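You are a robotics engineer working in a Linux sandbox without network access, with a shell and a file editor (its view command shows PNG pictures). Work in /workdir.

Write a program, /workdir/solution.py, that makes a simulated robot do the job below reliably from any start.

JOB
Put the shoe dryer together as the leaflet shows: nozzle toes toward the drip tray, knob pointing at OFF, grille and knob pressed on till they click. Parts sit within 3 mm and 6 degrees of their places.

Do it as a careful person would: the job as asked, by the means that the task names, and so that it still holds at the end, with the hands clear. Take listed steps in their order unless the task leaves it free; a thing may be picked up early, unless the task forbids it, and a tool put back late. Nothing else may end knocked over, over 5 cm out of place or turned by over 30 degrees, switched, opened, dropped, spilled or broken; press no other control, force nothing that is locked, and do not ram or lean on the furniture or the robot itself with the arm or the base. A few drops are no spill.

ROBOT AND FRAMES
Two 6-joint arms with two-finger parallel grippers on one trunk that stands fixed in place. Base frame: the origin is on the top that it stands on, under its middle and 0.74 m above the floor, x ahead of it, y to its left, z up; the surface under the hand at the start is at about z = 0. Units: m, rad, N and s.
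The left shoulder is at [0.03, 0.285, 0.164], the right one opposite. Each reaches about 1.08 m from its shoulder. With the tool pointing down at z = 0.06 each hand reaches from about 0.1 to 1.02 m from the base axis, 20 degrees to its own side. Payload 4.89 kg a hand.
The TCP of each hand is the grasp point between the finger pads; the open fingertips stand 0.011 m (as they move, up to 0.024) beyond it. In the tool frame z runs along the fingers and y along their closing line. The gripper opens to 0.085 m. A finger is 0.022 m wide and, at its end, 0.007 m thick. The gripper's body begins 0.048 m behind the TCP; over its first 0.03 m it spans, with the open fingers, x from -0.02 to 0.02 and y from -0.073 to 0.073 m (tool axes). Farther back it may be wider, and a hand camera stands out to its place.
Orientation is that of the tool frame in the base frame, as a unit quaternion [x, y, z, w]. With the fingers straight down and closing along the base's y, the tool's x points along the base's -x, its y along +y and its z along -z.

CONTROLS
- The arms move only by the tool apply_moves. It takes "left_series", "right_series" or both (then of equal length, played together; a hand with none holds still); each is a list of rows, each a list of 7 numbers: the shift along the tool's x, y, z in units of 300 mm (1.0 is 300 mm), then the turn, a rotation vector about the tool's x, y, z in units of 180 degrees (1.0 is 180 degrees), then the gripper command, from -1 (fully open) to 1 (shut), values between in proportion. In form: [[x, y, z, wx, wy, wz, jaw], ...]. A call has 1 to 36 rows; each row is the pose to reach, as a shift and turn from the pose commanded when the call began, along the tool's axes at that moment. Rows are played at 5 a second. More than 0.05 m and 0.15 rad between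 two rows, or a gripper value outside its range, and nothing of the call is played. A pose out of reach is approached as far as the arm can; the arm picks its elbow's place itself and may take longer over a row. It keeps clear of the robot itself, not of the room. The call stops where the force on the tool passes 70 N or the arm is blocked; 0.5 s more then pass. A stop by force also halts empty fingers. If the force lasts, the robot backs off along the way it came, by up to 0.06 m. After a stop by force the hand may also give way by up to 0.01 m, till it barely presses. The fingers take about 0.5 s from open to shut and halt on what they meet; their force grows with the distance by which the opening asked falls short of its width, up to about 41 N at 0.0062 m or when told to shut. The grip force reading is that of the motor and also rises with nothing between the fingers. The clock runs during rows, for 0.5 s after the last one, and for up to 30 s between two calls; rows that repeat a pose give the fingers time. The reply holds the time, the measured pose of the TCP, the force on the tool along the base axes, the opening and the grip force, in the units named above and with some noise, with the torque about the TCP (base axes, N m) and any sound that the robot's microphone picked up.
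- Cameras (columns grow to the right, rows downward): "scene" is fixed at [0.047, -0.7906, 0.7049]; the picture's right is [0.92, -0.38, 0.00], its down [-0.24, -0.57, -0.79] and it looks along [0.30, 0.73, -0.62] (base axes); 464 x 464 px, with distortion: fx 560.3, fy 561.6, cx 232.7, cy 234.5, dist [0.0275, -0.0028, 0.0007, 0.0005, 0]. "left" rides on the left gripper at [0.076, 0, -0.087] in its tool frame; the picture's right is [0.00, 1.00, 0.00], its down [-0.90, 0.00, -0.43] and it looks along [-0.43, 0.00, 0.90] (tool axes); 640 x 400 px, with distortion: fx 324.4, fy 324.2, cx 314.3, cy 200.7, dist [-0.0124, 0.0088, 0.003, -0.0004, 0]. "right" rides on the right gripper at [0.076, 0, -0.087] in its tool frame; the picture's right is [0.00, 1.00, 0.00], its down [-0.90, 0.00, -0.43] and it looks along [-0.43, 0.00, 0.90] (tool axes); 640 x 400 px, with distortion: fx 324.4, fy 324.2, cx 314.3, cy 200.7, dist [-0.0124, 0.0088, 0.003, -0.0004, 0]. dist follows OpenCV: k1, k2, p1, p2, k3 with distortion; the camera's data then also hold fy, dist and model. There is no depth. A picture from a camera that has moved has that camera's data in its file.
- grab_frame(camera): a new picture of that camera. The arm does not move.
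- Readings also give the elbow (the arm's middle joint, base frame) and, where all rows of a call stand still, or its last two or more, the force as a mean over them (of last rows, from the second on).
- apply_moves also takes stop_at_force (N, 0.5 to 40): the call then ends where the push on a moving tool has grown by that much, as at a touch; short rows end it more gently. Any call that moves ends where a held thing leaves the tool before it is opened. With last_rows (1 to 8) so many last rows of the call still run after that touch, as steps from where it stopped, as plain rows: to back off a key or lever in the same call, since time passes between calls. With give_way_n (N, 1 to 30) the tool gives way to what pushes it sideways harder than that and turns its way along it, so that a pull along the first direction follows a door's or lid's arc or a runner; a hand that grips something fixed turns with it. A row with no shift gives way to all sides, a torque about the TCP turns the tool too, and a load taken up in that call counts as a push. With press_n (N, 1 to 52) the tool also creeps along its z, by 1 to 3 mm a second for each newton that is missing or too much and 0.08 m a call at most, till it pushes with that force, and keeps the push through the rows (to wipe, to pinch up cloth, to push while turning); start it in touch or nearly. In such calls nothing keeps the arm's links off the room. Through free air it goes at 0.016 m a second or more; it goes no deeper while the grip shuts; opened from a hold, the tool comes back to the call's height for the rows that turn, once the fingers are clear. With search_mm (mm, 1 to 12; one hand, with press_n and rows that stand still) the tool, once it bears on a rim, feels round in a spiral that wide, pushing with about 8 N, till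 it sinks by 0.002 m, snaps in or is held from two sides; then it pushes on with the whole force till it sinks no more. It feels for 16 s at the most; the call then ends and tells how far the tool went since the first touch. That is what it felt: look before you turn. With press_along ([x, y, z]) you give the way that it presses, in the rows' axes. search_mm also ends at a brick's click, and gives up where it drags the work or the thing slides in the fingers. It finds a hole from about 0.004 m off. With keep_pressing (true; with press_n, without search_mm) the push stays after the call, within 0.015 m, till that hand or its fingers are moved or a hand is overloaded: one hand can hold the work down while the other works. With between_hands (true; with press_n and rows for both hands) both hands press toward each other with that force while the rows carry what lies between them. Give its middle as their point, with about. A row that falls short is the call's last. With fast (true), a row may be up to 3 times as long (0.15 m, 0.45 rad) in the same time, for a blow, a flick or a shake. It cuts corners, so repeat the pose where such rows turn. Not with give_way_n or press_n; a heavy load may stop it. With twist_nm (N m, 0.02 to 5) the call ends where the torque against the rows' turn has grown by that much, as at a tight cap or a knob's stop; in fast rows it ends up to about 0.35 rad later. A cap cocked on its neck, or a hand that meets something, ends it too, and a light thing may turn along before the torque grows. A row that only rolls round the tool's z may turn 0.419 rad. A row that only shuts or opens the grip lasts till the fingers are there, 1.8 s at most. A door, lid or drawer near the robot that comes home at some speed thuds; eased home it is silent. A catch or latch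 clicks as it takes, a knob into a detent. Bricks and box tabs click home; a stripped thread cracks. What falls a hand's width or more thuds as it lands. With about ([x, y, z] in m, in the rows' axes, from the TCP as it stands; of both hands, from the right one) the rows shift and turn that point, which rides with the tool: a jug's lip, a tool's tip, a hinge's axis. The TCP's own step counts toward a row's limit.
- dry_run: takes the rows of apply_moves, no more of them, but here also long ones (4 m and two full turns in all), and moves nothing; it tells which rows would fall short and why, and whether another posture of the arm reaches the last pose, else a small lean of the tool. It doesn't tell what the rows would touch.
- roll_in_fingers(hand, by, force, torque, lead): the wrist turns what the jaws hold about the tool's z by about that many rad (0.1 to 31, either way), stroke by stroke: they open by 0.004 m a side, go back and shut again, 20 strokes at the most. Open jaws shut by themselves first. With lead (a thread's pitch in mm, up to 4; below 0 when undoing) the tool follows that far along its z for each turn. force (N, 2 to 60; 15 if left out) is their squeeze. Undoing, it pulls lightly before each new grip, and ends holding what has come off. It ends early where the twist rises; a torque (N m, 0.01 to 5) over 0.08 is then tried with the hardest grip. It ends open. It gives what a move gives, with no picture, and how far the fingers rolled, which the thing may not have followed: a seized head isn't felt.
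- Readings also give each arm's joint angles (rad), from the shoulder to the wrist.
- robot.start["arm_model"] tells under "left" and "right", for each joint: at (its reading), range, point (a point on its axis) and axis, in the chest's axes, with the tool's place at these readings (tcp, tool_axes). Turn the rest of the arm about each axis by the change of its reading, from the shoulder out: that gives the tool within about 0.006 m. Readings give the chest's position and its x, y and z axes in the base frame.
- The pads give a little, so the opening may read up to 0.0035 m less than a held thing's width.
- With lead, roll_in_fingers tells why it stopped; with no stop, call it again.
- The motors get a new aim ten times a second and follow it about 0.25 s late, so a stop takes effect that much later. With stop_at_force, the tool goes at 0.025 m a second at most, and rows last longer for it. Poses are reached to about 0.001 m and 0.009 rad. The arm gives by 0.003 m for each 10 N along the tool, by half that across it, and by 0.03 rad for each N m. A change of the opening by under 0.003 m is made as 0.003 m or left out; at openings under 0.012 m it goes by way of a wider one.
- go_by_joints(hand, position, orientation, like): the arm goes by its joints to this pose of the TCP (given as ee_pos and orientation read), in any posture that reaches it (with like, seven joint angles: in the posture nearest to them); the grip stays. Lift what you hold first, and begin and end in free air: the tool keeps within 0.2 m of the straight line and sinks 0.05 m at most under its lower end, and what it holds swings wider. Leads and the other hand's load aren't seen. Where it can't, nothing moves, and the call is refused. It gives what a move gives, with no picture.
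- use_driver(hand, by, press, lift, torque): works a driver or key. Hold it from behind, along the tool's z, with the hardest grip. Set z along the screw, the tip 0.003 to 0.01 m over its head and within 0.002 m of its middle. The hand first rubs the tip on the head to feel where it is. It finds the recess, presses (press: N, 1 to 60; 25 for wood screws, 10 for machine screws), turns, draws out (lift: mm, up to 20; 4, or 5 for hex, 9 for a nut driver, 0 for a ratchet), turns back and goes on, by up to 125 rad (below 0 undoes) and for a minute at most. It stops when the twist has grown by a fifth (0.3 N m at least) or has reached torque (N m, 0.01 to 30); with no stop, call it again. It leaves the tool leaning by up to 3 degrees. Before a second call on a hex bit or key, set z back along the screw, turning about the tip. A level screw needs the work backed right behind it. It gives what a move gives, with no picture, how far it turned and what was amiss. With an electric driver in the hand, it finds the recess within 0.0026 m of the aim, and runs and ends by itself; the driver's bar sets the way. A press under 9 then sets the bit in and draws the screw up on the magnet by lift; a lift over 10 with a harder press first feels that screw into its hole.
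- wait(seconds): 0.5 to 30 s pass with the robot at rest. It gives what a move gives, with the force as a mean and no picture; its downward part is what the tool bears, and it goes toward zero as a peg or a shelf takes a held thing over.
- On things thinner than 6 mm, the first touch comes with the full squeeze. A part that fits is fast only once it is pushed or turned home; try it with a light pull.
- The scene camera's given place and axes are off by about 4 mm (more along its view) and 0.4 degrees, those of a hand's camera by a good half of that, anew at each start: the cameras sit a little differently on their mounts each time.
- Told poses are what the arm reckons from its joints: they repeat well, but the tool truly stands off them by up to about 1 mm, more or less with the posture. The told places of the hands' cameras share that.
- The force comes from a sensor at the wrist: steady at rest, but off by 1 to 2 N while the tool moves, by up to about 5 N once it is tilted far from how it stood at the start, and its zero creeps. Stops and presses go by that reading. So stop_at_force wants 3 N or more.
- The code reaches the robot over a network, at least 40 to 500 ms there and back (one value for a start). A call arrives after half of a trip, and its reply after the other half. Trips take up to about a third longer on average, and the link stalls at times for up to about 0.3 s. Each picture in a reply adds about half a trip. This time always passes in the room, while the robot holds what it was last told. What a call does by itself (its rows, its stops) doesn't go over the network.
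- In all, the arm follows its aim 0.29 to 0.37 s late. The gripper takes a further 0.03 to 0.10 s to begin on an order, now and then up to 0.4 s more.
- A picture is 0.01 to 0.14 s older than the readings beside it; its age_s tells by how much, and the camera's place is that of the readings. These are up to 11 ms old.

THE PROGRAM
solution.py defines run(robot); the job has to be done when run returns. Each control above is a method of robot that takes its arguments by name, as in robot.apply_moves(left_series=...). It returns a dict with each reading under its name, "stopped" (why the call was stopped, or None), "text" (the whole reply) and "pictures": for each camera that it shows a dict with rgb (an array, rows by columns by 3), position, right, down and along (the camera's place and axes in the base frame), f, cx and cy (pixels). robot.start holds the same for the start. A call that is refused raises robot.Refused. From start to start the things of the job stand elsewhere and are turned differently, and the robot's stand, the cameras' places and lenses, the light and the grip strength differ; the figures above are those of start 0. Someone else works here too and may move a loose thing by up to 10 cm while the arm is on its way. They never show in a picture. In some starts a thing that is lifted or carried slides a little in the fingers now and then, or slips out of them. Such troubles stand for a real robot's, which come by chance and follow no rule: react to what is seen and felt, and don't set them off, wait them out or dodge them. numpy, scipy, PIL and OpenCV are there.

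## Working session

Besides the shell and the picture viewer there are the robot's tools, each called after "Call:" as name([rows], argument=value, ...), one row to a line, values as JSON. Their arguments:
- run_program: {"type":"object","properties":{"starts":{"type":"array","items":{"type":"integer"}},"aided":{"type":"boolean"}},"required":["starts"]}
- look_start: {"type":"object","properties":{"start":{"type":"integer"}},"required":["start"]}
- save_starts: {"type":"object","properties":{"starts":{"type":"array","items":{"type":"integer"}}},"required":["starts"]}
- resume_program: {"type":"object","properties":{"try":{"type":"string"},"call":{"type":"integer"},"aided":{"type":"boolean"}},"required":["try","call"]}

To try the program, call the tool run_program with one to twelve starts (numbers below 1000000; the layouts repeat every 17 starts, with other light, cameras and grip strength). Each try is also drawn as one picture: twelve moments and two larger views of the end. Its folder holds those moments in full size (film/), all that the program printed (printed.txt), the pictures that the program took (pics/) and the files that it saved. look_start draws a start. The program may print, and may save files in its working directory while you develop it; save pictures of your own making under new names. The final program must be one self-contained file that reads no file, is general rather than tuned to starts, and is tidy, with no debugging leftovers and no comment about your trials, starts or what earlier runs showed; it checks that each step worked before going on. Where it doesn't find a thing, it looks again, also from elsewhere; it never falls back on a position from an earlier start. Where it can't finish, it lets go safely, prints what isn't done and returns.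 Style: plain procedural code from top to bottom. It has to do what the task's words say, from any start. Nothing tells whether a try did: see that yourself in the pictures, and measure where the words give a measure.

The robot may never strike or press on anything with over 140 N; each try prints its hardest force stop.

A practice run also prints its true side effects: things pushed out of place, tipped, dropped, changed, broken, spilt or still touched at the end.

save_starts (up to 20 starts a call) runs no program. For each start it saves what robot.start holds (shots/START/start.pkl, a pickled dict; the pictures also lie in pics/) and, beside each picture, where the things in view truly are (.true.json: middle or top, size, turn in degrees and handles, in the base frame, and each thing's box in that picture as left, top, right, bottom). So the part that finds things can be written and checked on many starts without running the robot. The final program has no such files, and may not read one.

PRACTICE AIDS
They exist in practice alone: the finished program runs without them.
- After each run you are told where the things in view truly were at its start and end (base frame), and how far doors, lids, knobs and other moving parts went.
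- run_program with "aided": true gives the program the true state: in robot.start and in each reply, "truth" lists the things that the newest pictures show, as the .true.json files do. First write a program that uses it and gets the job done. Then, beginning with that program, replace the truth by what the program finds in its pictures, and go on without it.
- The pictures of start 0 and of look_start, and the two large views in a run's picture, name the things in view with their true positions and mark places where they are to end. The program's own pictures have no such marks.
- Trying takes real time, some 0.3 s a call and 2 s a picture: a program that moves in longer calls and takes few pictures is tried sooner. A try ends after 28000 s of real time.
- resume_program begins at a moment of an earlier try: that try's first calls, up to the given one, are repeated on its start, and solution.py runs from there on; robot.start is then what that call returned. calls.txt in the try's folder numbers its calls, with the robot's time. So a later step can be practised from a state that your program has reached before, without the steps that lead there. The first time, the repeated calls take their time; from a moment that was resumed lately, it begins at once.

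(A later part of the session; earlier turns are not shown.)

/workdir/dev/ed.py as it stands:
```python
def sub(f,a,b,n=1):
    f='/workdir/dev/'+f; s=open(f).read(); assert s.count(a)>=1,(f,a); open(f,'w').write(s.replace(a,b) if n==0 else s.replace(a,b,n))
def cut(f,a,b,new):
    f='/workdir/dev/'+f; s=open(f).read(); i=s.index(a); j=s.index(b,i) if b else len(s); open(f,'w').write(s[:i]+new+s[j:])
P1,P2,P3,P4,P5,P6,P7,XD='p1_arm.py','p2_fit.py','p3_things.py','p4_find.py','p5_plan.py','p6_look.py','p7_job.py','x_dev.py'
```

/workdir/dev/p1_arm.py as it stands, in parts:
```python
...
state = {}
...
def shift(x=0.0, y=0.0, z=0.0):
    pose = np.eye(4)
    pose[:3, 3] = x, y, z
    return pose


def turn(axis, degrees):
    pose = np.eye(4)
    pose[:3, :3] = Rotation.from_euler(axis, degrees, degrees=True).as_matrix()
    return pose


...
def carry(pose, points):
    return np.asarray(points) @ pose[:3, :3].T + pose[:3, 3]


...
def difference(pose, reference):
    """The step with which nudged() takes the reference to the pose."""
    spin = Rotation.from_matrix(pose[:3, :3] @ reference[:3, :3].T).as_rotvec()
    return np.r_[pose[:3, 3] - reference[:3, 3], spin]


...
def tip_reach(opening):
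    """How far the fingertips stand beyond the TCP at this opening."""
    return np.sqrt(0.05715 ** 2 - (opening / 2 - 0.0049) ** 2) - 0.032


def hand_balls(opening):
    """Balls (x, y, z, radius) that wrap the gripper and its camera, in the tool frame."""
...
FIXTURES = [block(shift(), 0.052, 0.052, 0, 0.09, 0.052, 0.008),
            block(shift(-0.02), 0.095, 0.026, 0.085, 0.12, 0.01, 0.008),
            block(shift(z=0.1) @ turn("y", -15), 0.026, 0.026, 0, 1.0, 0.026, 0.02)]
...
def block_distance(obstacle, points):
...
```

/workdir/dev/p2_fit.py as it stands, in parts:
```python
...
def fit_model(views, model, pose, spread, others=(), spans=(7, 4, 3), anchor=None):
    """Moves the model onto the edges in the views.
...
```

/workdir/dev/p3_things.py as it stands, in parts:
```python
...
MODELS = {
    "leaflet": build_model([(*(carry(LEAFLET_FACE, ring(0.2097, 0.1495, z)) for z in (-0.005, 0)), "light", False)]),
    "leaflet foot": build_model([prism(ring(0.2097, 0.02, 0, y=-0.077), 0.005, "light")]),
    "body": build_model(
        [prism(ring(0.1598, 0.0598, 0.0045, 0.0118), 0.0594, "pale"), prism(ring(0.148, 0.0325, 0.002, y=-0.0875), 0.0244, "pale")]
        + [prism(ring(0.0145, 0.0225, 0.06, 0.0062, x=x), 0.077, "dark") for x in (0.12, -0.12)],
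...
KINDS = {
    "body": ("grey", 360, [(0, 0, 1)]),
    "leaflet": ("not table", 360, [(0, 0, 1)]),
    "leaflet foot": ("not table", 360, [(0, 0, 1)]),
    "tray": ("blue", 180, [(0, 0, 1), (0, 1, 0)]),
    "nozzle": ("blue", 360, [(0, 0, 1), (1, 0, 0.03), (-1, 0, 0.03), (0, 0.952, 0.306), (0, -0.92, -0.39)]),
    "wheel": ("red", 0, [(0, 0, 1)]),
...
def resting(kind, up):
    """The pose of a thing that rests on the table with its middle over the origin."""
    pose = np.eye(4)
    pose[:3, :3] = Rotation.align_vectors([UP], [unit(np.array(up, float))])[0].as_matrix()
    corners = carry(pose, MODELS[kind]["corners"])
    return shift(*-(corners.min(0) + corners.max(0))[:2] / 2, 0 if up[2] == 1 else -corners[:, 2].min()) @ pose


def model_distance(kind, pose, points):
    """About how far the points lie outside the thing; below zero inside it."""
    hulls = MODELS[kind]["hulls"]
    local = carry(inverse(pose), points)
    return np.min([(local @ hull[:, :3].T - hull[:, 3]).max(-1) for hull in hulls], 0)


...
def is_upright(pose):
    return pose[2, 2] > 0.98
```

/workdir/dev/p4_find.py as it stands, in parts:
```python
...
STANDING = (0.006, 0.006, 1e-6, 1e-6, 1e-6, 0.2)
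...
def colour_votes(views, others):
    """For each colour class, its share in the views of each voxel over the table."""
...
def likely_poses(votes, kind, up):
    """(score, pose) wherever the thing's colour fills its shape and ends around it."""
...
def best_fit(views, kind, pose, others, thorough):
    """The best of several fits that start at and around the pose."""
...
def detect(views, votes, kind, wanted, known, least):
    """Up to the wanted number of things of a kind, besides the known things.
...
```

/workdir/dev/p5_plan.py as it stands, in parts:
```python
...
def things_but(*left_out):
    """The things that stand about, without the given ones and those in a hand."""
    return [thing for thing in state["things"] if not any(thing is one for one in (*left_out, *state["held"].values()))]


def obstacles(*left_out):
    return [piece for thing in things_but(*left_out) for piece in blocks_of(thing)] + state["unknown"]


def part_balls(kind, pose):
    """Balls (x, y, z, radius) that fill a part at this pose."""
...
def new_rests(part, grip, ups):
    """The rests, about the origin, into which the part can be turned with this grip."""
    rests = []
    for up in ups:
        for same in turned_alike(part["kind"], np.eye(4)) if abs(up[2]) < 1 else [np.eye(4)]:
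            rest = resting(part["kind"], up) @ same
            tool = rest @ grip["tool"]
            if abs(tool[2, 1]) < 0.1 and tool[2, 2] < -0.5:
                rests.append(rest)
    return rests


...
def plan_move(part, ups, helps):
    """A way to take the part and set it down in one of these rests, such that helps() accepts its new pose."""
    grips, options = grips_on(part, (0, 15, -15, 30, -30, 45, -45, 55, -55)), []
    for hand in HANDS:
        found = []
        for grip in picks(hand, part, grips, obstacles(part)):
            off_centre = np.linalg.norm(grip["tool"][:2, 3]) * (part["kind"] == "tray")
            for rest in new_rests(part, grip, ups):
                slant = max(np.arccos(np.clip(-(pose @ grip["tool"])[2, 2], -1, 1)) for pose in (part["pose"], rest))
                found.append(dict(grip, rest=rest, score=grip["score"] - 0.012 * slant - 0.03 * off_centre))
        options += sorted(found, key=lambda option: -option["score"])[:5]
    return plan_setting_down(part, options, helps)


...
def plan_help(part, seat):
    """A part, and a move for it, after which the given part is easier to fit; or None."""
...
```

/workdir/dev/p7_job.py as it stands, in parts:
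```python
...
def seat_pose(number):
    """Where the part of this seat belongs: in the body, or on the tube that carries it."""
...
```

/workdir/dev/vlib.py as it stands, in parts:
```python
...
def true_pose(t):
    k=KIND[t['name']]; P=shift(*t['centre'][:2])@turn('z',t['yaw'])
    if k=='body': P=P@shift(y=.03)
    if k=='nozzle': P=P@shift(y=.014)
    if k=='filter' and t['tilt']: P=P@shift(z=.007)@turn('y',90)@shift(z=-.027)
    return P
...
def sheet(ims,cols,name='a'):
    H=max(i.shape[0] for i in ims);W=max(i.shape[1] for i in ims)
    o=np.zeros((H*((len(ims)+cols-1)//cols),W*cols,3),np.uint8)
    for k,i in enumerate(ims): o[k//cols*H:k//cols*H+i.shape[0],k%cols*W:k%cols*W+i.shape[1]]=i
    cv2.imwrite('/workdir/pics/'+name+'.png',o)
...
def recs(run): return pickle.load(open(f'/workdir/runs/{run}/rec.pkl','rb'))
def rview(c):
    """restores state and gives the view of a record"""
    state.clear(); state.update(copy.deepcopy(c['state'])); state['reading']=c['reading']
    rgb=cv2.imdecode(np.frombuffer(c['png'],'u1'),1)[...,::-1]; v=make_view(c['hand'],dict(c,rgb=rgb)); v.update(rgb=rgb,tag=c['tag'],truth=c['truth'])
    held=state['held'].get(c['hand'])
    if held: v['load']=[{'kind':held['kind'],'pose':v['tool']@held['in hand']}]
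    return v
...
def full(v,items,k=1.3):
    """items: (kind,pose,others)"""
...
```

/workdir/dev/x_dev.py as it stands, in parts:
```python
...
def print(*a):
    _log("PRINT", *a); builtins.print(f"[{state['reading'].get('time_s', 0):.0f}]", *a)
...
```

```bash
cd /workdir; cat dev/p4_find.py
```

```text
# ---------------------------------------------------------------- finding things

CELL = 0.005
LAYERS = np.array([0.003, 0.009, 0.018, 0.034, 0.052, 0.072, 0.09])
VOXELS = np.stack(np.meshgrid(LAYERS, np.arange(-0.08, 0.8, CELL), np.arange(-0.7, 0.72, CELL), indexing="ij"), -1)[..., [1, 2, 0]]
COLOURS = ("grey", "dark", "blue", "red", "green", "not table")
STANDING = (0.006, 0.006, 1e-6, 1e-6, 1e-6, 0.2)
TOPPLED = (0.006, 0.006, 0.0003, 0.01, 0.01, 0.2)


def ramp(values, low, high):
    return np.clip((values - low) / (high - low), 0, 1)


def colour_classes(view):
    """How well each pixel fits each colour class, judged against the colour of the table top."""
    if "classes" not in view:
        logs = np.log(view["image"] + 8)
        tints = logs @ np.array([[1 / 3, -1, -0.5], [1 / 3, 0, 1], [1 / 3, 1, -0.5]], np.float32)
        ground = VOXELS[0, 8:118:2, 45:245:2].reshape(-1, 3)
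        ground = ground[in_sight(view, ground)]
        if len(ground) > 200 or view["hand"] not in state["table tint"]:
            top = sample(tints, project(view, ground)[0][None])[0]
            top = top[np.abs(top[:, 2] - np.median(top[:, 2])) < 0.06]
            state["table tint"][view["hand"]] = np.median(top[top[:, 1] < np.percentile(top[:, 1], 20) + 0.06], 0)
        bright, blue, green = np.moveaxis(tints - state["table tint"][view["hand"]], -1, 0)
        plain = ramp(blue, 0.55, 0.45) * ramp(np.abs(green), 0.17, 0.11)
        grey = plain * np.maximum(ramp(blue, 0.06, 0.13), ramp(bright, -0.65, -0.95))
        dark = grey * ramp(bright, 0.05, -0.25)
        view["classes"] = np.stack([
            grey, dark, ramp(blue, 0.42, 0.58), ramp(green, -0.13, -0.22) * ramp(blue, 0.1, -0.1),
            np.maximum(ramp(green, 0.08, 0.2), 0.15 * dark), 1 - plain + grey], -1).astype(np.float16)
    return view["classes"]


def colours_at(views, points, others=()):
    """The mean fit to each colour class of the pixels on which the points show, and in how many views they show."""
    total, count = np.zeros((len(points), len(COLOURS)), np.float32), np.zeros(len(points), np.float32)
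    for view in views:
        seen = np.flatnonzero(in_sight(view, points, others))
        u, v = np.round(project(view, points[seen])[0]).astype(int).T
        total[seen] += colour_classes(view)[v, u]
        count[seen] += 1
    return total / (count[:, None] + 0.2), count


def measure_table(views, others):
    """Sets the limits of the work space at the dark gaps along the table's edges, where these show."""
    for name, way, first, margin in (("left wall", (0, 1), 0.48, 0.003), ("far wall", (1, 0), 0.6, 0.003),
                                     ("right edge", (0, -1), 0.42, 0.0)):
        across = np.arange(first, first + 0.3, 0.002)
        along = np.arange(-0.1, 0.68, 0.01) if way[1] else np.arange(-0.5, 0.55, 0.01)
        points = across[:, None, None] * np.r_[way, 0] + along[:, None] * np.abs(np.r_[way[::-1], 0])
        drops, seen = 0, 0
        for view in views:
            shown = in_sight(view, points.reshape(-1, 3), others).reshape(points.shape[:2])
            shown = shown[:-3] & shown[3:]
            light = np.log(sample(view["image"], project(view, points)[0]).mean(-1) + 8)
            drops, seen = drops + (shown * np.clip(light[:-3] - light[3:], -0.6, 0.6)).sum(1), seen + shown.sum(1)
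        drops = drops / (seen + 15)
        if drops.max() > 0.15:
            state[name] = across[np.argmax(drops > 0.75 * drops.max())] + 0.003 + margin


def colour_votes(views, others):
    """For each colour class, its share in the views of each voxel over the table."""
    x, y = VOXELS[..., 0], VOXELS[..., 1]
    inside = (x < state["far wall"]) & (y < state["left wall"]) & (y > -state["right edge"])
    votes = np.zeros(inside.shape + (len(COLOURS) + 1,), np.float32)
    colours, count = colours_at(views, VOXELS[inside], others)
    votes[inside] = np.c_[colours, 0.3 + 0.7 * (count > 0)]
    return {name: np.ascontiguousarray(votes[..., k]) for k, name in enumerate(COLOURS + ("seen",))}


def likely_poses(votes, kind, up):
    """(score, pose) wherever the thing's colour fills its shape and ends around it."""
    colour, period, _ = KINDS[kind]
    rest = resting(kind, up)
    size = np.linalg.norm(MODELS[kind]["half"])
    cells = np.arange(-int(size / CELL) - 4, int(size / CELL) + 5) * CELL
    points = np.stack(np.meshgrid(LAYERS, cells, cells, indexing="ij"), -1)[..., [1, 2, 0]]
    yaws = np.arange(0, (period if abs(up[2]) == 1 else 360) or 1, 6 if size > 0.1 else 15)
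    scores = []
    for yaw in yaws:
        distance = model_distance(kind, turn("z", yaw) @ rest, points)
        inside = distance < 0.001
        around = (distance > 0.005) & (distance < 0.017) & inside.any((1, 2))[:, None, None]
        around = np.float32(0.6 * around / around.sum())
        pairs = [*zip(votes[colour], np.float32(inside / inside.sum()) - around), (votes["seen"][0], around.sum(0))]
        scores.append(sum(cv2.filter2D(layer, -1, kernel, borderType=cv2.BORDER_CONSTANT)
                          for layer, kernel in pairs if kernel.any()) - 0.6)
    scores = np.array(scores)
    peaks = (scores == maximum_filter(scores, (3, 7, 7), mode="wrap")) & (scores > 0.15)
    return [(scores[k, i, j], shift(*VOXELS[0, i, j, :2]) @ turn("z", yaws[k]) @ rest) for k, i, j in np.argwhere(peaks)]


def aim_pointer(views, pose, others):
    """The knob's pose, turned about its axis so that its pointer lies along the light line on its top."""
    angles = np.arange(0, 360, 4)
    line = [(0, y, 0.0197) for y in (0.005, 0.008, 0.011)]
    points = np.array([carry(pose @ turn("z", angle), line) for angle in angles])
    light = np.zeros(len(angles))
    for view in views:
        if in_sight(view, points.reshape(-1, 3), others).all():
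            values = np.log(sample(view["image"], project(view, points)[0]).mean(-1) + 8).mean(1)
            light += (values - np.median(values)) / np.linalg.norm(camera_pose(view)[:3, 3] - pose[:3, 3]) ** 2
    pose = pose @ turn("z", angles[np.argmax(light)])
    fit = fit_model(views, POINTER, pose, (0.001, 0.001, 1e-6, 1e-6, 1e-6, 0.2), others, (5, 3, 3))
    return pose @ turn("z", heading(inverse(pose) @ fit["pose"]) * (fit["support"] > 0.7))


def fit_thing(views, kind, pose, others, spans=(10, 6, 3), spread=None):
    """Fits a thing near the pose; the result's worth also counts whether the thing's colour fills its outline."""
    model = MODELS[kind]
    spread = spread or (TOPPLED if kind == "nozzle" and not is_upright(pose) else STANDING)
    views = [view for view in views if in_sight(view, carry(pose, model["corners"][::3])).any()]
    fit = fit_model(views, model, pose, spread, others, spans)
    if kind == "knob" and is_upright(pose):
        fit = fit_model(views, model, aim_pointer(views, fit["pose"], others), (*spread[:5], 1e-6), others, (3, 3))
    core = np.concatenate([0.8 * corners[::2] + 0.2 * corners.mean(0) for corners in model["rings"]])
    colours, count = colours_at(views, carry(fit["pose"], core), others)
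    filled = colours[:, COLOURS.index(KINDS[kind][0])] @ count / max(count.sum(), 1)
    fit["worth"] = fit["support"] * ramp(filled, 0.08, 0.25) * ramp(fit["seen"], 0.15, 0.55)
    return fit


def overlaps(thing, things):
    core = np.concatenate([0.6 * corners[::2] + 0.4 * corners.mean(0) for corners in MODELS[thing["kind"]]["rings"]])
    core = np.r_[carry(thing["pose"], core), [middle(thing)]]
    return (any(model_distance(other["kind"], other["pose"], core).min() < -0.001 for other in things)
            or any(block_distance(fixture, core).min() < -0.008 for fixture in FIXTURES))


def best_fit(views, kind, pose, others, thorough):
    """The best of several fits that start at and around the pose."""
    best = fit_thing(views, kind, pose, others)
    if thorough or 0.2 < best["worth"] < 0.7:
        steps = (0, -0.014, 0.014) if thorough else (0,)
        yaws = ((0, -0.45, 0.45, -0.9, 0.9) if thorough else (0, -0.45, 0.45)) if KINDS[kind][1] or not is_upright(pose) else (0,)
        starts = [nudged(pose, np.array([x, y, 0, 0, 0, yaw])) for x in steps for y in steps for yaw in yaws]
        best = max([best] + [fit_thing(views, kind, start, others, (16, 10, 6, 3)) for start in starts], key=lambda fit: fit["worth"])
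    if 0.2 < best["worth"] < 0.85:
        starts = [shift(x, y) @ best["pose"] for x, y in ((0.006, 0), (-0.006, 0), (0, 0.006), (0, -0.006))]
        best = max([best] + [fit_thing(views, kind, start, others, (6, 4, 3)) for start in starts], key=lambda fit: fit["worth"])
    return {"kind": kind, "pose": best["pose"], "worth": best["worth"]}


def detect(views, votes, kind, wanted, known, least):
    """Up to the wanted number of things of a kind, besides the known things.

    Upright ones are tried first, then toppled ones, then the best hints once more and thoroughly.
    """
    found, fits, ups = [], [], KINDS[kind][2]
    hints = {up: likely_poses(votes, kind, up) for up in ups[:1]}
    for tried, most, enough, thorough in ((ups[:1], 5 + 3 * wanted, max(least, 0.8), False),
                                          (ups[1:], 1 + 3 * wanted + 2 * len(ups), least, False), (ups, 1 + wanted, least, True)):
        hints.update({up: likely_poses(votes, kind, up) for up in tried if up not in hints})
        for _, pose in sorted((hint for up in tried for hint in hints[up]), key=lambda hint: -hint[0]):
            if most and len(found) < wanted and not overlaps({"kind": kind, "pose": pose}, known + found):
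                most -= 1
                fits.append(best_fit(views, kind, pose, known + found, thorough))
                if fits[-1]["worth"] > 0.88 and not overlaps(fits[-1], known + found):
                    found.append(fits[-1])
        for fit in sorted(fits, key=lambda fit: -fit["worth"]):
            if len(found) < wanted and fit["worth"] > enough and not overlaps(fit, known + found):
                found.append(fit)
        if len(found) == wanted:
            break
    return found


def detect_leaflet(views, body, least):
    """The leaflet, if the views show it, found by the straight foot of its board."""
    hints = sorted(likely_poses(colour_votes(views, [body]), "leaflet foot", (0, 0, 1)), key=lambda hint: -hint[0])
    fits = [fit_thing(views, "leaflet", pose @ shift(x), [body]) for _, pose in hints[:8] for x in np.arange(-0.04, 0.05, 0.02)]
    found = [{"kind": "leaflet", "pose": fit["pose"], "worth": fit["support"] * ramp(fit["seen"], 0.1, 0.25)} for fit in fits]
    return sorted((one for one in found if one["worth"] > least), key=lambda one: -one["worth"])[:1]


# ---------------------------------------------------------------- calibrating the hand cameras

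PAD_FRAME = np.array([[0, 0, 1, 0], [0, -1, 0, 0], [1, 0, 0, 0], [0, 0, 0, 1.0]])
PADS = build_model([prism(ring(0.0171, 0.0025, 0.0112, x=-0.0094, y=y), 0.0113, "pale") for y in (0.0467, -0.0467)])


def fit_pads(views):
    """A view of the open fingers against a blurred background, and the pads' pose as it shows them."""
    still = dict(views[0], image=np.median([view["image"] for view in views], 0))
    starts = [still["tool"] @ shift(x, y, z) @ PAD_FRAME for x in (-0.003, 0, 0.003) for y in (-0.003, 0, 0.003)
              for z in (-0.003, 0, 0.003)]
    fits = [fit_model([still], PADS, start, [0.003] * 3 + [0.006] * 3, None, (8, 4, 3)) for start in starts]
    return still, max(fits, key=lambda fit: fit["support"])["pose"]


def calibrate(hand, views, body, others):
    """Corrects the camera's place on the hand, from views of the body and of the open finger pads.

    Gives the body's pose as this camera now sees it, and how well the views agree with it.
    """
    still, pads = fit_pads(views)
    pads = inverse(camera_pose(still)) @ pads
    for spans in ((12, 7, 4, 3), (4, 3)):
        mount = state["mount"][hand]
        normal = np.diag(1 / np.square([0.003] * 3 + [0.005] * 3 + [0.01, 0.01, 0.03]))
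        pull = -normal @ np.r_[difference(mount, state["told mount"][hand]), 0, 0, 0]
        sightings = [(view, body, fit_model([view], MODELS["body"], body, [0.004] * 3 + [0.015] * 3, others, spans),
                      [4e-4, 4e-4, 5e-4, 0.004, 0.004, 0.001]) for view in views]
        sightings.append((still, still["tool"] @ PAD_FRAME,
                          fit_model([still], PADS, camera_pose(still) @ pads, [0.003] * 3 + [0.006] * 3, None, (3, 3)),
                          [1e-4] * 3 + [0.008] * 3))
        for view, pose, fit, noise in sightings:
            if fit["support"] > 0.65 and fit["seen"] > 0.4:
                axes, lever = view["tool"][:3, :3], pose[:3, 3] - camera_pose(view)[:3, 3]
                slope = np.zeros((6, 9))
                slope[:3, :3] = slope[3:, 3:6] = -axes
                slope[:3, 3:6] = -np.cross(axes.T, lever).T
                slope[[0, 1, 5], [6, 7, 8]] = view is not still
                weight = np.linalg.inv(np.linalg.inv(fit["information"] + np.eye(6)) + np.diag(np.square(noise)))
                normal += slope.T @ weight @ slope
                pull += slope.T @ weight @ difference(fit["pose"], pose)
        step = np.linalg.solve(normal, pull)
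        state["mount"][hand] = nudged(mount, step[:6])
        body = nudged(body, np.array([step[6], step[7], 0, 0, 0, step[8]]))
    return body, fit_model(views, MODELS["body"], body, STANDING, others, (3,))["support"]
```

```bash
cd /workdir; export OMP_NUM_THREADS=1 OPENBLAS_NUM_THREADS=1; cat > dev/t2.py <<'E'
exec(open('/workdir/dev/vlib.py').read())
import os
for r in sorted(glob.glob('/workdir/runs/01[3-8]_*')):
    if not os.path.exists(r+'/rec.pkl'): continue
    R=recs(r.split('/')[-1]); seen={}
    for i,c in enumerate(R):
        for t in c.get('truth') or []:
            if t['tilt']>8 and t['foot_top_z'][0]<.003 and t['name']!='dryer leaflet' and not c['state']['held']:
                seen.setdefault((t['name'],t['tilt'],tuple(t['foot_top_z'])),[]).append(i)
    if seen: print(r.split('/')[-1],{k:(v[0],v[-1]) for k,v in seen.items()})
E
python3 dev/t2.py
```

```text
Traceback (most recent call last):
  File "/workdir/dev/t2.py", line 5, in <module>
    R=recs(r.split('/')[-1]); seen={}
  File "<string>", line 64, in recs
EOFError: Ran out of input
```

```bash
cd /workdir; export OMP_NUM_THREADS=1 OPENBLAS_NUM_THREADS=1; sed -i "s/if not os.path.exists(r+'\/rec.pkl')/if not os.path.exists(r+'\/rec.pkl') or os.path.getsize(r+'\/rec.pkl')<1000/" dev/t2.py; python3 dev/t2.py; df -h /workdir | tail -1; du -sh runs
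```

```text
/dev/vda        252G  6.8G   75G   9% /
4.7G	runsTraceback (most recent call last):
  File "/workdir/dev/t2.py", line 5, in <module>
    R=recs(r.split('/')[-1]); seen={}
  File "<string>", line 64, in recs
EOFError: Ran out of input
```

```bash
cd /workdir; export OMP_NUM_THREADS=1 OPENBLAS_NUM_THREADS=1; ls -la runs/01[3-8]*/rec.pkl | awk '{print $5,$9}' | tr '\n' ' '; sed -i "s/01\[3-8\]_/018_/" dev/t2.py; python3 dev/t2.py
```

```text
585217822 runs/014_start11/rec.pkl 865806378 runs/014_start5/rec.pkl 1460551163 runs/014_start6/rec.pkl 31859574 runs/018_start34/rec.pkl 22428077 runs/018_start35/rec.pkl 26578619 runs/018_start36/rec.pkl 36320806 runs/018_start37/rec.pkl 42323207 runs/018_start38/rec.pkl 25211955 runs/018_start41/rec.pkl 28380046 runs/018_start43/rec.pkl 30398409 runs/018_start44/rec.pkl 40931665 runs/018_start45/rec.pkl 26044743 runs/018_start46/rec.pkl 26530361 runs/018_start47/rec.pkl 26116461 runs/018_start48/rec.pkl 018_start37 {('air tube', 90, (0.0, 0.036)): (72, 78)}
018_start38 {('air tube', 90, (0.0, 0.052)): (53, 99)}
018_start45 {('shoe nozzle', 73, (-0.028, 0.081)): (81, 104), ('shoe nozzle', 136, (-0.035, 0.092)): (92, 98)}
018_start46 {('charcoal filter', 90, (0.0, 0.014)): (0, 21)}
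```

```bash
cd /workdir; export OMP_NUM_THREADS=1 OPENBLAS_NUM_THREADS=1; rm -rf runs/014_*/rec.pkl; grep -n "nozzle\|PRINT" runs/018_start45/log.txt | awk -F: '$1>400' | cut -c1-200 | grep -v "held\|seated" | head -40; cat > dev/t2.py <<'E'
exec(open('/workdir/dev/vlib.py').read())
R=recs('018_start45'); ims=[]
for i in (92,93,94,96,97,98):
    v=rview(R[i]); N=[t for t in state['things'] if t['kind']=='nozzle' and not is_upright(t['pose'])]
    print(i,R[i]['tag'],[(t['centre'],t['yaw'],t['tilt']) for t in R[i]['truth'] if t['name']=='shoe nozzle'],[(t['pose'][2,:3].round(2),round(t['worth'],2)) for t in N])
    ims.append(full(v,[('nozzle',t['pose'],()) for t in N],.85))
sheet(ims,3)
E
python3 dev/t2.py
```

```text
423:[322  630.2] SEAT 9 nozzle
424:[322  630.2]  take nozzle [491.0, -345.9, -0.0] yaw -171.8 tilt 0.0 right tilt 0 width 0.041 open 0.065 score 0.0341 goal [251.6, 54.6, 210.0] yaw 89.9 tilt 0.0
455:[345  672.1] SEAT 10 nozzle
456:[345  672.1]  take nozzle [381.0, -277.8, -0.0] yaw -65.3 tilt 0.0 right tilt 0 width 0.041 open 0.065 score 0.0338 goal [250.9, -184.8, 210.0] yaw 89.9 tilt 0.0
482:[365  711.5]  ! fill_seat nothing bears the nozzle in its place
483:[365  711.5] PRINT nothing bears the nozzle in its place
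513:[382  754.3]   at seat nozzle 9 True sup 0.84 seen 1.00 worth 0.84 [119.9, 0.0, 210.1] yaw 0.0 tilt 0.1 TRUE [252.0, 54.0, 210.0] yaw 90.0 tilt 0
514:[382  754.3] SEAT 10 nozzle
515:[382  754.3]  take nozzle [375.5, -309.6, 0.0] yaw 90.0 tilt 0.0 right tilt 0 width 0.041 open 0.065 score 0.0364 goal [250.1, -185.6, 210.0] yaw 89.9 tilt 0.0
520:[387  764.5]   LOSE nozzle [375.5, -309.6, 0.0] yaw 90.0 tilt 0.0 sup 0.25 seen 1.00 0.24583333333333332
521:[387  764.5]  ! take the nozzle is not where it was
522:[387  764.5]  ! fill_seat the nozzle is not where it was
523:[387  764.5] PRINT the nozzle is not where it was
533:[395  780.9]   at seat nozzle 10 True sup 0.14 seen 0.34 worth 0.00 [-120.0, -0.0, 210.0] yaw -0.0 tilt 0.0 TRUE [252.0, 54.0, 210.0] yaw 90.0 tilt 0
537:[395  780.9]    thing nozzle [250.9, 54.3, 210.0] yaw 89.9 tilt 0.0 worth 0.97 seat 9
546:[395  780.9]    thing nozzle [385.4, -306.4, 24.7] yaw 95.4 tilt 73.6 worth 0.96 seat None
548:[395  780.9] SEAT 10 nozzle
550:[395  780.9]  take nozzle [385.4, -306.4, 24.7] yaw 95.4 tilt 73.6 right tilt 30 width 0.041 open 0.065 score 0.0209 goal [427.0, -296.8, 0.0] yaw -30.0 tilt 0.0
568:[413  823.5] SEAT 10 nozzle
569:[413  823.5]  take nozzle [426.8, -296.8, 0.0] yaw -30.0 tilt 0.0 right tilt 0 width 0.041 open 0.065 score 0.0346 goal [250.1, -185.6, 210.0] yaw 89.9 tilt 0.0
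586:[425  843.8]   LOSE nozzle [379.9, -245.4, 208.7] yaw 5.5 tilt 0.4 sup 0.90 seen 0.43 None
587:[425  843.8] PRINT the nozzle is not in the fingers
597:[434  862.1]   at seat nozzle 10 True sup 0.17 seen 0.58 worth 0.00 [-119.9, -0.3, 209.9] yaw -0.1 tilt 0.0 TRUE [252.0, 54.0, 210.0] yaw 90.0 tilt 0
601:[434  862.1]    thing nozzle [250.9, 54.3, 210.0] yaw 89.9 tilt 0.0 worth 0.97 seat 9
610:[434  862.1]    thing nozzle [389.7, -131.5, 36.4] yaw -150.9 tilt 67.3 worth 0.72 seat None
633:[443  890.1]   at seat nozzle 9 True sup 0.86 seen 1.00 worth 0.86 [120.0, -0.0, 210.1] yaw -0.1 tilt 0.1 TRUE [252.0, 54.0, 210.0] yaw 90.0 tilt 0
634:[443  890.1] SEAT 10 nozzle
636:[443  890.1]  take nozzle [389.7, -131.5, 36.4] yaw -150.9 tilt 67.3 right tilt 55 width 0.041 open 0.065 score 0.0116 goal [420.0, -323.1, 0.0] yaw 180.0 tilt 0.0
655:[462  935.2] SEAT 10 nozzle
656:[462  935.2]  take nozzle [420.0, -322.1, 0.0] yaw 180.0 tilt 0.0 right tilt 0 width 0.041 open 0.065 score 0.0350 goal [250.0, -185.7, 210.0] yaw 89.8 tilt 0.0
660:[466  943.0]   LOSE nozzle [420.0, -322.1, 0.0] yaw 180.0 tilt 0.0 sup 0.24 seen 1.00 0.23829787234042554
661:[466  943.0]  ! take the nozzle is not where it was
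662:[466  943.0]  ! fill_seat the nozzle is not where it was
663:[466  943.0] PRINT the nozzle is not where it was
673:[474  960.6]   at seat nozzle 10 True sup 0.16 seen 0.16 worth 0.00 [-119.9, -0.0, 210.0] yaw 0.0 tilt 0.0 TRUE [252.0, 54.0, 210.0] yaw 90.0 tilt 0
677:[474  960.6]    thing nozzle [250.8, 54.2, 210.0] yaw 89.8 tilt 0.0 worth 0.97 seat 9
686:[474  960.6]    thing nozzle [410.5, -271.0, 24.7] yaw 3.3 tilt 72.8 worth 0.97 seat None
688:[474  960.6] SEAT 10 nozzle
690:[474  960.6]  take nozzle [410.5, -271.0, 24.7] yaw 3.3 tilt 72.8 right tilt -30 width 0.041 open 0.065 score 0.0239 goal [434.1, -309.0, 0.0] yaw -90.0 tilt 0.0
708:[492 1005.5] SEAT 10 nozzle
92 <lambda>/look_around/look [([0.412, -0.173, 0.029], 25.0, 136), ([0.266, 0.054, 0.259], 90.0, 0)] []
93 <lambda>/look_around/look [([0.412, -0.173, 0.029], 25.0, 136), ([0.266, 0.054, 0.259], 90.0, 0)] []
94 <lambda>/look_around/look [([0.412, -0.173, 0.029], 25.0, 136), ([0.266, 0.054, 0.259], 90.0, 0)] []
96 inspect/look_around/look [([0.412, -0.173, 0.029], 25.0, 136), ([0.266, 0.054, 0.259], 90.0, 0)] [(array([ 0.  , -0.92, -0.39]), np.float64(0.72))]
97 inspect/look_around/look [([0.412, -0.173, 0.029], 25.0, 136), ([0.266, 0.054, 0.259], 90.0, 0)] [(array([ 0.  , -0.92, -0.39]), np.float64(0.72))]
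98 fill_seat/take [([0.412, -0.173, 0.029], 25.0, 136), ([0.266, 0.054, 0.259], 90.0, 0)] [(array([ 0.  , -0.92, -0.39]), np.float64(0.72))]
```

View /workdir/pics/a.png

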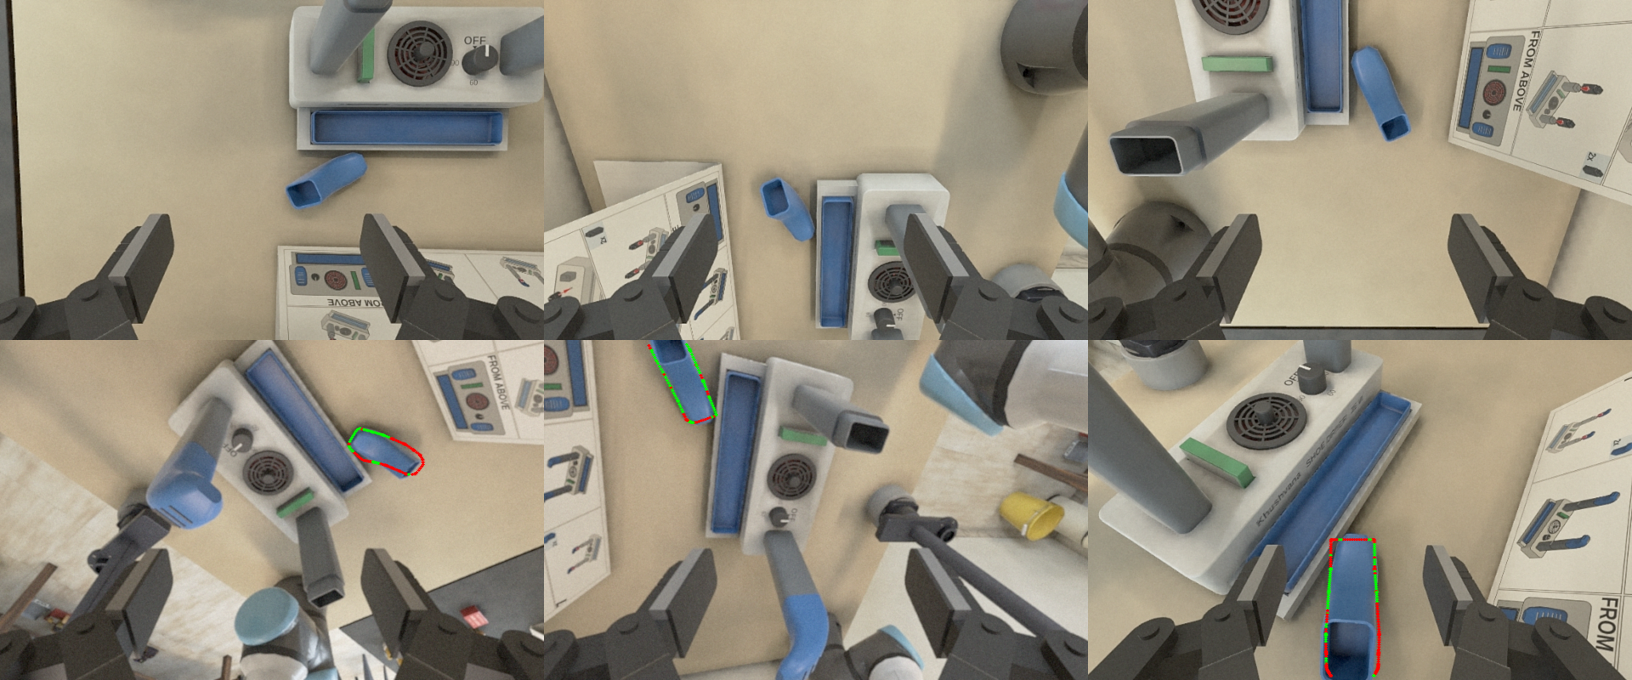

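```bash
cd /workdir; export OMP_NUM_THREADS=1 OPENBLAS_NUM_THREADS=1; cat > dev/e.py <<'E'
exec(open('/workdir/dev/ed.py').read())
sub(P3,"(0, 0.952, 0.306), (0, -0.92, -0.39)]","(0, 0.952, 0.306), (0, -0.695, -0.72), (0, -0.92, -0.39)]")
E
python3 dev/e.py; cat > dev/t2.py <<'E'
exec(open('/workdir/dev/vlib.py').read())
R=recs('018_start45'); ims=[]
V=[rview(R[i]) for i in (92,93,94)]
votes=colour_votes(V,things_but())
for up in KINDS['nozzle'][2]:
    H=sorted(likely_poses(votes,'nozzle',up),key=lambda h:-h[0])[:3]
    for s,p in H:
        f=best_fit(V,'nozzle',p,things_but(),False); print(up,round(s,2),round(f['worth'],2),f['pose'][:3,3].round(3),f['pose'][2,:3].round(2))
F=detect(V,votes,'nozzle',1,things_but(),.65); print(F)
for i in (92,93,94,96,97,98):
    v=rview(R[i]); ims.append(full(v,[('nozzle',F[0]['pose'],())],.7))
sheet(ims,3)
E
python3 dev/t2.py
```

```text
(0, 0, 1) 0.65 0.4 [ 0.425 -0.201  0.   ] [-0. -0.  1.]
(0, 0, 1) 0.63 0.37 [ 0.418 -0.193 -0.   ] [0. 0. 1.]
(1, 0, 0.03) 0.69 0.31 [ 0.427 -0.231  0.019] [ 1.   -0.    0.04]
(1, 0, 0.03) 0.69 0.39 [ 0.403 -0.117  0.019] [1.   0.   0.03]
(-1, 0, 0.03) 0.71 0.36 [ 0.452 -0.201  0.019] [-1.    0.    0.03]
(-1, 0, 0.03) 0.68 0.33 [ 0.375 -0.138  0.019] [-1.   -0.    0.03]
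(0, 0.952, 0.306) 0.69 0.6 [ 0.434 -0.217  0.025] [-0.    0.95  0.3 ]
(0, 0.952, 0.306) 0.68 0.51 [ 0.393 -0.138  0.025] [-0.    0.95  0.31]
(0, 0.952, 0.306) 0.23 0.54 [ 0.333 -0.193  0.025] [0.   0.95 0.3 ]
(0, -0.695, -0.72) 0.71 0.86 [ 0.431 -0.212  0.057] [-0.01 -0.68 -0.73]
(0, -0.695, -0.72) 0.7 0.58 [ 0.395 -0.138  0.058] [-0.01 -0.69 -0.72]
(0, -0.92, -0.39) 0.73 0.72 [ 0.39  -0.132  0.036] [ 0.   -0.92 -0.39]
(0, -0.92, -0.39) 0.7 0.67 [ 0.435 -0.216  0.036] [-0.01 -0.92 -0.39]
[{'kind': 'nozzle', 'pose': array([[ 0.90631985,  0.30494025, -0.29256757,  0.43064343],
       [ 0.42255226, -0.6634753 ,  0.61745455, -0.21176878],
       [-0.00582461, -0.6832364 , -0.73017402,  0.05721628],
       [ 0.        ,  0.        ,  0.        ,  1.        ]]), 'worth': np.float64(0.864406779661017)}]
```

```bash
cd /workdir; export OMP_NUM_THREADS=1 OPENBLAS_NUM_THREADS=1; cat > dev/t_rests.py <<'E'
exec(open('/workdir/dev/vlib.py').read())
kind=sys.argv[1]; up=eval(sys.argv[2]); rng=np.random.default_rng(1)
seatno={'nozzle':10,'tube':7,'filter':0,'wheel':1,'knob':2,'grille':3,'tray':4}[kind]
for run in ('018_start45','018_start36','018_start43'):
    R=recs(run); i=next(i for i,c in enumerate(R) if sum(t.get('seat') is not None for t in c['state']['things'])==seatno and 'take' in c['tag'] and 'note' not in c['tag'])
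    rview(R[i]); part=next(t for t in state['things'] if t['kind']==kind and t.get('seat') is None); out=[]
    while len(out)<8:
        P=shift(*(state['body']['pose'][:2,3]+rng.uniform(-.25,.25,2)))@turn('z',rng.uniform(0,360))@resting(kind,up)
        part['pose']=P; B=part_balls(kind,P)
        if min((block_distance(b,B[:,:3])-B[:,3]).min() for b in FIXTURES+obstacles(part))<.005 or P[0,3]<.1: continue
        t0=time.time(); r=plan_help(part,seat_pose(seatno))
        out.append('-' if not r else ('other' if r[0] is not part else f"{r[1]['hand'][0]}{r[1]['tilt']}/{np.degrees(np.arccos(-(r[1]['goal']@r[1]['tool'])[2,2])):.0f}>{np.round(r[1]['goal'][2,:3],1).tolist()}")+f' {time.time()-t0:.0f}s')
    print(run,out)
E
python3 dev/t_rests.py nozzle "(0,-.695,-.72)"; cat > dev/e.py <<'E'
exec(open('/workdir/dev/ed.py').read())
sub(P5,"(0, 15, -15, 30, -30, 45, -45, 55, -55)","(0, 15, -15, 30, -30, 45, -45, 55, -55, 64, -64, 72, -72)")
sub(P5,"tool[2, 2] < -0.5","tool[2, 2] < -0.25")
E
python3 dev/e.py; python3 dev/t_rests.py nozzle "(0,-.695,-.72)"
```

```text
018_start45 ['-', '-', '-', '-', '-', '-', '-', '-']
018_start36 ['-', '-', '-', '-', '-', '-', '-', '-']
018_start43 ['-', '-', '-', '-', '-', '-', '-', '-']
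018_start45 ['-', '-', '-', '-', '-', '-', '-', '-']
018_start36 ['-', '-', '-', '-', '-', '-', '-', '-']
018_start43 ['-', '-', '-', '-', '-', '-', '-', '-']
```

```bash
cd /workdir; export OMP_NUM_THREADS=1 OPENBLAS_NUM_THREADS=1; cat > dev/t2.py <<'E'
exec(open('/workdir/dev/vlib.py').read())
rests={'up':(0,0,1),'front':(0,.952,.306),'back':(0,-.695,-.72)}
B=hand_balls(.055); B[:,3]+=np.where(B[:,3]>.012,.003,0)
wrist=np.array([(0,0,z,.054) for z in (-.147,-.187,-.227,-.267)])
B=np.r_[B,wrist]
for pt in ((0,-.011,.064),(0,-.022,.076),(0,-.004,.045),(0,0,.03),(0,0,.014)):
  for line in (1,-1):
    for deep in (0.006,.015):
      out={}
      for name,up in rests.items():
        P=resting('nozzle',up); ok=[]
        for phi in range(-180,180,4):
            d=np.array([0,-np.sin(np.radians(phi)),np.cos(np.radians(phi))])
            T=shift(*pt); T[:3,2]=-d; T[:3,1]=[line,0,0]; T[:3,0]=np.cross(T[:3,1],T[:3,2]); T=T@shift(z=deep-tip_reach(.041))
            palm=hand_balls(.041); palm=palm[palm[:,3]>.012]
            if (carry(P@T,B[:,:3])[:,2]-B[:,3]).min()>0 and (model_distance('nozzle',np.eye(4),carry(T,palm[:,:3]))>palm[:,3]-.002).all(): ok.append(phi)
        out[name]=set(ok)
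      print(pt,line,deep,'back&up',sorted(out['back']&out['up']),'back&front',sorted(out['back']&out['front']))
E
python3 dev/t2.py
```

```text
(0, -0.011, 0.064) 1 0.006 back&up [88] back&front []
(0, -0.011, 0.064) 1 0.015 back&up [] back&front []
(0, -0.011, 0.064) -1 0.006 back&up [] back&front []
(0, -0.011, 0.064) -1 0.015 back&up [] back&front []
(0, -0.022, 0.076) 1 0.006 back&up [88, 92] back&front []
(0, -0.022, 0.076) 1 0.015 back&up [92] back&front []
(0, -0.022, 0.076) -1 0.006 back&up [72] back&front []
(0, -0.022, 0.076) -1 0.015 back&up [] back&front []
(0, -0.004, 0.045) 1 0.006 back&up [] back&front []
(0, -0.004, 0.045) 1 0.015 back&up [] back&front []
(0, -0.004, 0.045) -1 0.006 back&up [] back&front []
(0, -0.004, 0.045) -1 0.015 back&up [] back&front []
(0, 0, 0.03) 1 0.006 back&up [] back&front []
(0, 0, 0.03) 1 0.015 back&up [] back&front []
(0, 0, 0.03) -1 0.006 back&up [] back&front []
(0, 0, 0.03) -1 0.015 back&up [] back&front []
(0, 0, 0.014) 1 0.006 back&up [] back&front []
(0, 0, 0.014) 1 0.015 back&up [] back&front []
(0, 0, 0.014) -1 0.006 back&up [] back&front []
(0, 0, 0.014) -1 0.015 back&up [] back&front []
```

```bash
cd /workdir; export OMP_NUM_THREADS=1 OPENBLAS_NUM_THREADS=1; cat > dev/t2.py <<'E'
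exec(open('/workdir/dev/vlib.py').read())
ims=[]; S={}
for r in sorted(glob.glob('/workdir/runs/018_*')):
    R=recs(r.split('/')[-1])
    for i,c in enumerate(R):
        if 'note_grip' in c['tag']:
            v=rview(c); part=state['held'][c['hand']]; view=dict(v,tool=np.eye(4),load=[])
            fit=fit_model([view],MODELS[part['kind']],part['in hand'],(0.0001,0.0001,1e-6,0.0005,1e-6,0.001))
            S.setdefault(part['kind'],[]).append((round(fit['support'],2),round(fit['seen'],2)))
            if fit['support']<.36 and fit['seen']>.2:
                print(r[-7:],i,part['kind'],part['width'],round(fit['support'],2),round(fit['seen'],2)); ims.append(full(view,[(part['kind'],fit['pose'],())],.8))
for k,v in S.items(): print(k,[float(a) for a,b in sorted(v)[:8]],'seen',min(b for a,b in v))
sheet(ims[:6],3)
E
python3 dev/t2.py
```

```text
start34 61 tube 0.036 0.12 0.37
start36 30 knob 0.031 0.23 0.61
start36 72 nozzle 0.041 0.35 0.63
start37 34 knob 0.031 0.24 0.64
start45 99 nozzle 0.041 0.23 0.38
filter [0.52, 0.69, 0.71, 0.79, 0.81, 0.84, 0.85, 0.87] seen 0.36
wheel [0.68, 0.86, 0.86, 0.88, 0.89, 0.9, 0.92, 0.92] seen 0.5
knob [0.23, 0.24, 0.49, 0.49, 0.52, 0.53, 0.56, 0.57] seen 0.56
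grille [0.8, 0.8, 0.81, 0.81, 0.81, 0.83, 0.86, 0.89] seen 0.59
tray [0.37, 0.5, 0.51, 0.55, 0.56, 0.61, 0.64, 0.68] seen 0.3
tube [0.12, 0.4, 0.41, 0.45, 0.46, 0.46, 0.47, 0.48] seen 0.29
nozzle [0.23, 0.35, 0.48, 0.49, 0.49, 0.53, 0.55, 0.56] seen 0.38
```

View /workdir/pics/a.png

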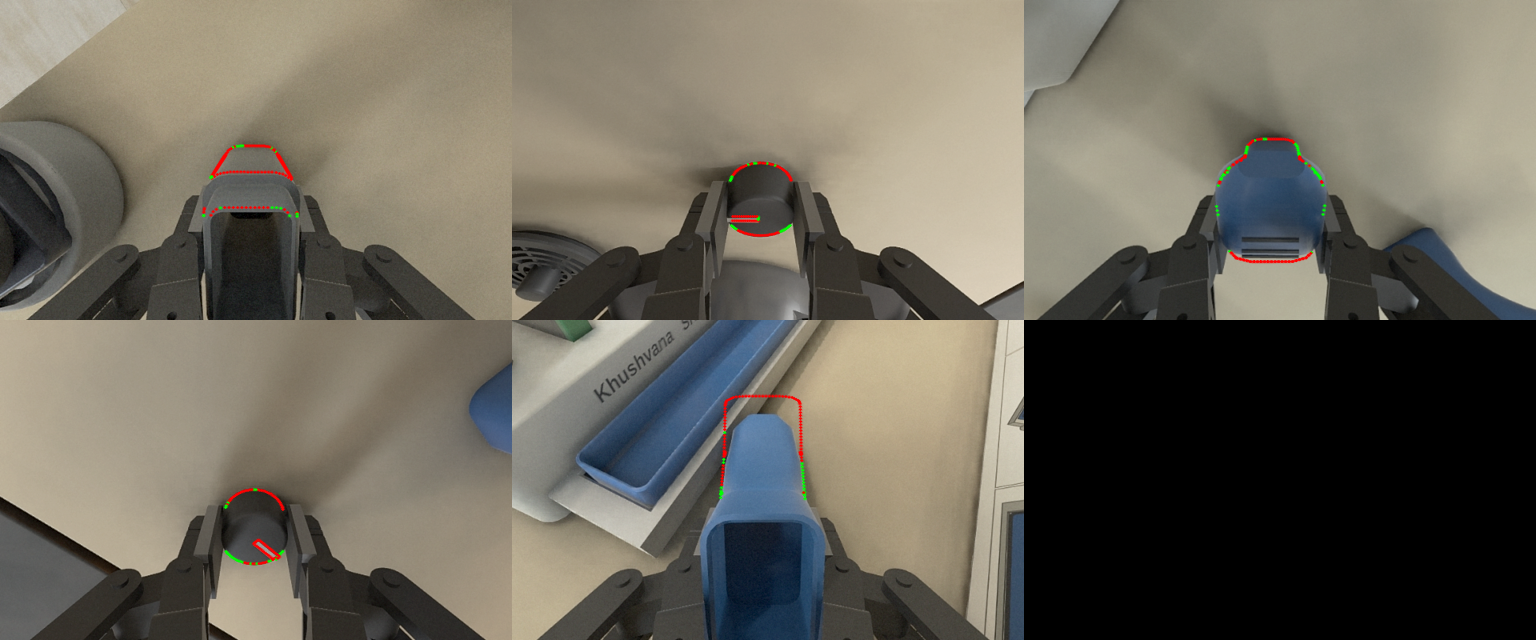

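```bash
cd /workdir; export OMP_NUM_THREADS=1 OPENBLAS_NUM_THREADS=1; cat > dev/t2.py <<'E'
exec(open('/workdir/dev/vlib.py').read())
G=[];Bd=[]
for r in sorted(glob.glob('/workdir/runs/018_*')):
    R=recs(r.split('/')[-1])
    for i,c in enumerate(R):
        if 'note_grip' in c['tag']:
            v=rview(c); part=state['held'][c['hand']]; view=dict(v,tool=np.eye(4),load=[])
            a=fit_model([view],MODELS[part['kind']],part['in hand'],(0.0001,0.0001,1e-6,0.0005,1e-6,0.001))
            b=fit_model([view],MODELS[part['kind']],part['in hand'],(0.003,0.0001,1e-6,1e-6,1e-6,0.001),(),(24,12,5,3))
            G.append((round(b['support']-a['support'],2),r[-2:],i,part['kind'],round(a['support'],2),round(1000*difference(b['pose'],a['pose'])[0],1)))
        if 'sight' in c['tag'] or c['tag']=='fill_seat':
            v=rview(c); body=state['body']
            a=fit_model([v],MODELS['body'],body['pose'],(0.0002,0.0002,1e-6,1e-6,1e-6,0.0005),things_but(body),(8,5,3))
            b=fit_model([v],MODELS['body'],body['pose'],STANDING,things_but(body),(16,10,5,3))
            T=[true_pose(t) for t in c['truth'] if t['name']=='dryer body']
            e=lambda f: round(1000*np.linalg.norm(difference(f['pose'],T[0])[:2]),1) if T else None
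            Bd.append((round(b['support']-a['support'],2),r[-2:],i,round(a['support'],2),round(a['seen'],2),e(a),e(b)))
for g in sorted(G)[::-1][:8]: print(*g)
print()
for g in sorted(Bd)[::-1][:16]: print(*g)
print(); 
for g in sorted(Bd,key=lambda g:g[3])[:8]: print(*g)
E
python3 dev/t2.py
```

```text
0.45 36 72 nozzle 0.35 1.9
0.37 36 30 knob 0.23 -0.9
0.36 37 34 knob 0.24 -0.8
0.25 34 78 nozzle 0.55 0.8
0.25 34 61 tube 0.12 -1.5
0.23 35 42 tray 0.51 0.8
0.21 38 83 tube 0.48 -1.0
0.21 37 107 nozzle 0.58 0.3

0.57 44 65 0.4 0.33 4.4 0.9
0.23 44 44 0.72 0.27 4.5 0.6
0.21 44 49 0.79 0.08 4.5 0.6
0.2 44 58 0.8 0.08 4.5 0.4
0.19 44 41 0.71 0.26 4.4 0.5
0.13 44 59 0.87 0.07 4.5 0.2
0.13 34 21 0.85 0.56 1.2 1.2
0.12 37 46 0.73 0.1 0.5 1.5
0.1 43 49 0.73 0.1 0.5 2.6
0.09 45 48 0.81 0.11 0.4 1.3
0.08 34 49 0.83 0.51 1.2 1.3
0.07 36 46 0.93 0.07 0.2 0.7
0.05 44 50 0.86 0.07 4.5 0.6
0.05 35 34 0.91 0.37 0.7 0.8
0.04 44 45 0.86 0.07 4.5 0.1
0.04 34 37 0.8 0.38 0.9 0.8

0.57 44 65 0.4 0.33 4.4 0.9
0.19 44 41 0.71 0.26 4.4 0.5
0.23 44 44 0.72 0.27 4.5 0.6
-0.01 46 46 0.72 0.11 0.5 0.5
0.12 37 46 0.73 0.1 0.5 1.5
0.1 43 49 0.73 0.1 0.5 2.6
0.02 45 76 0.73 0.66 1.5 1.7
0.0 47 42 0.76 0.11 0.4 0.4
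```

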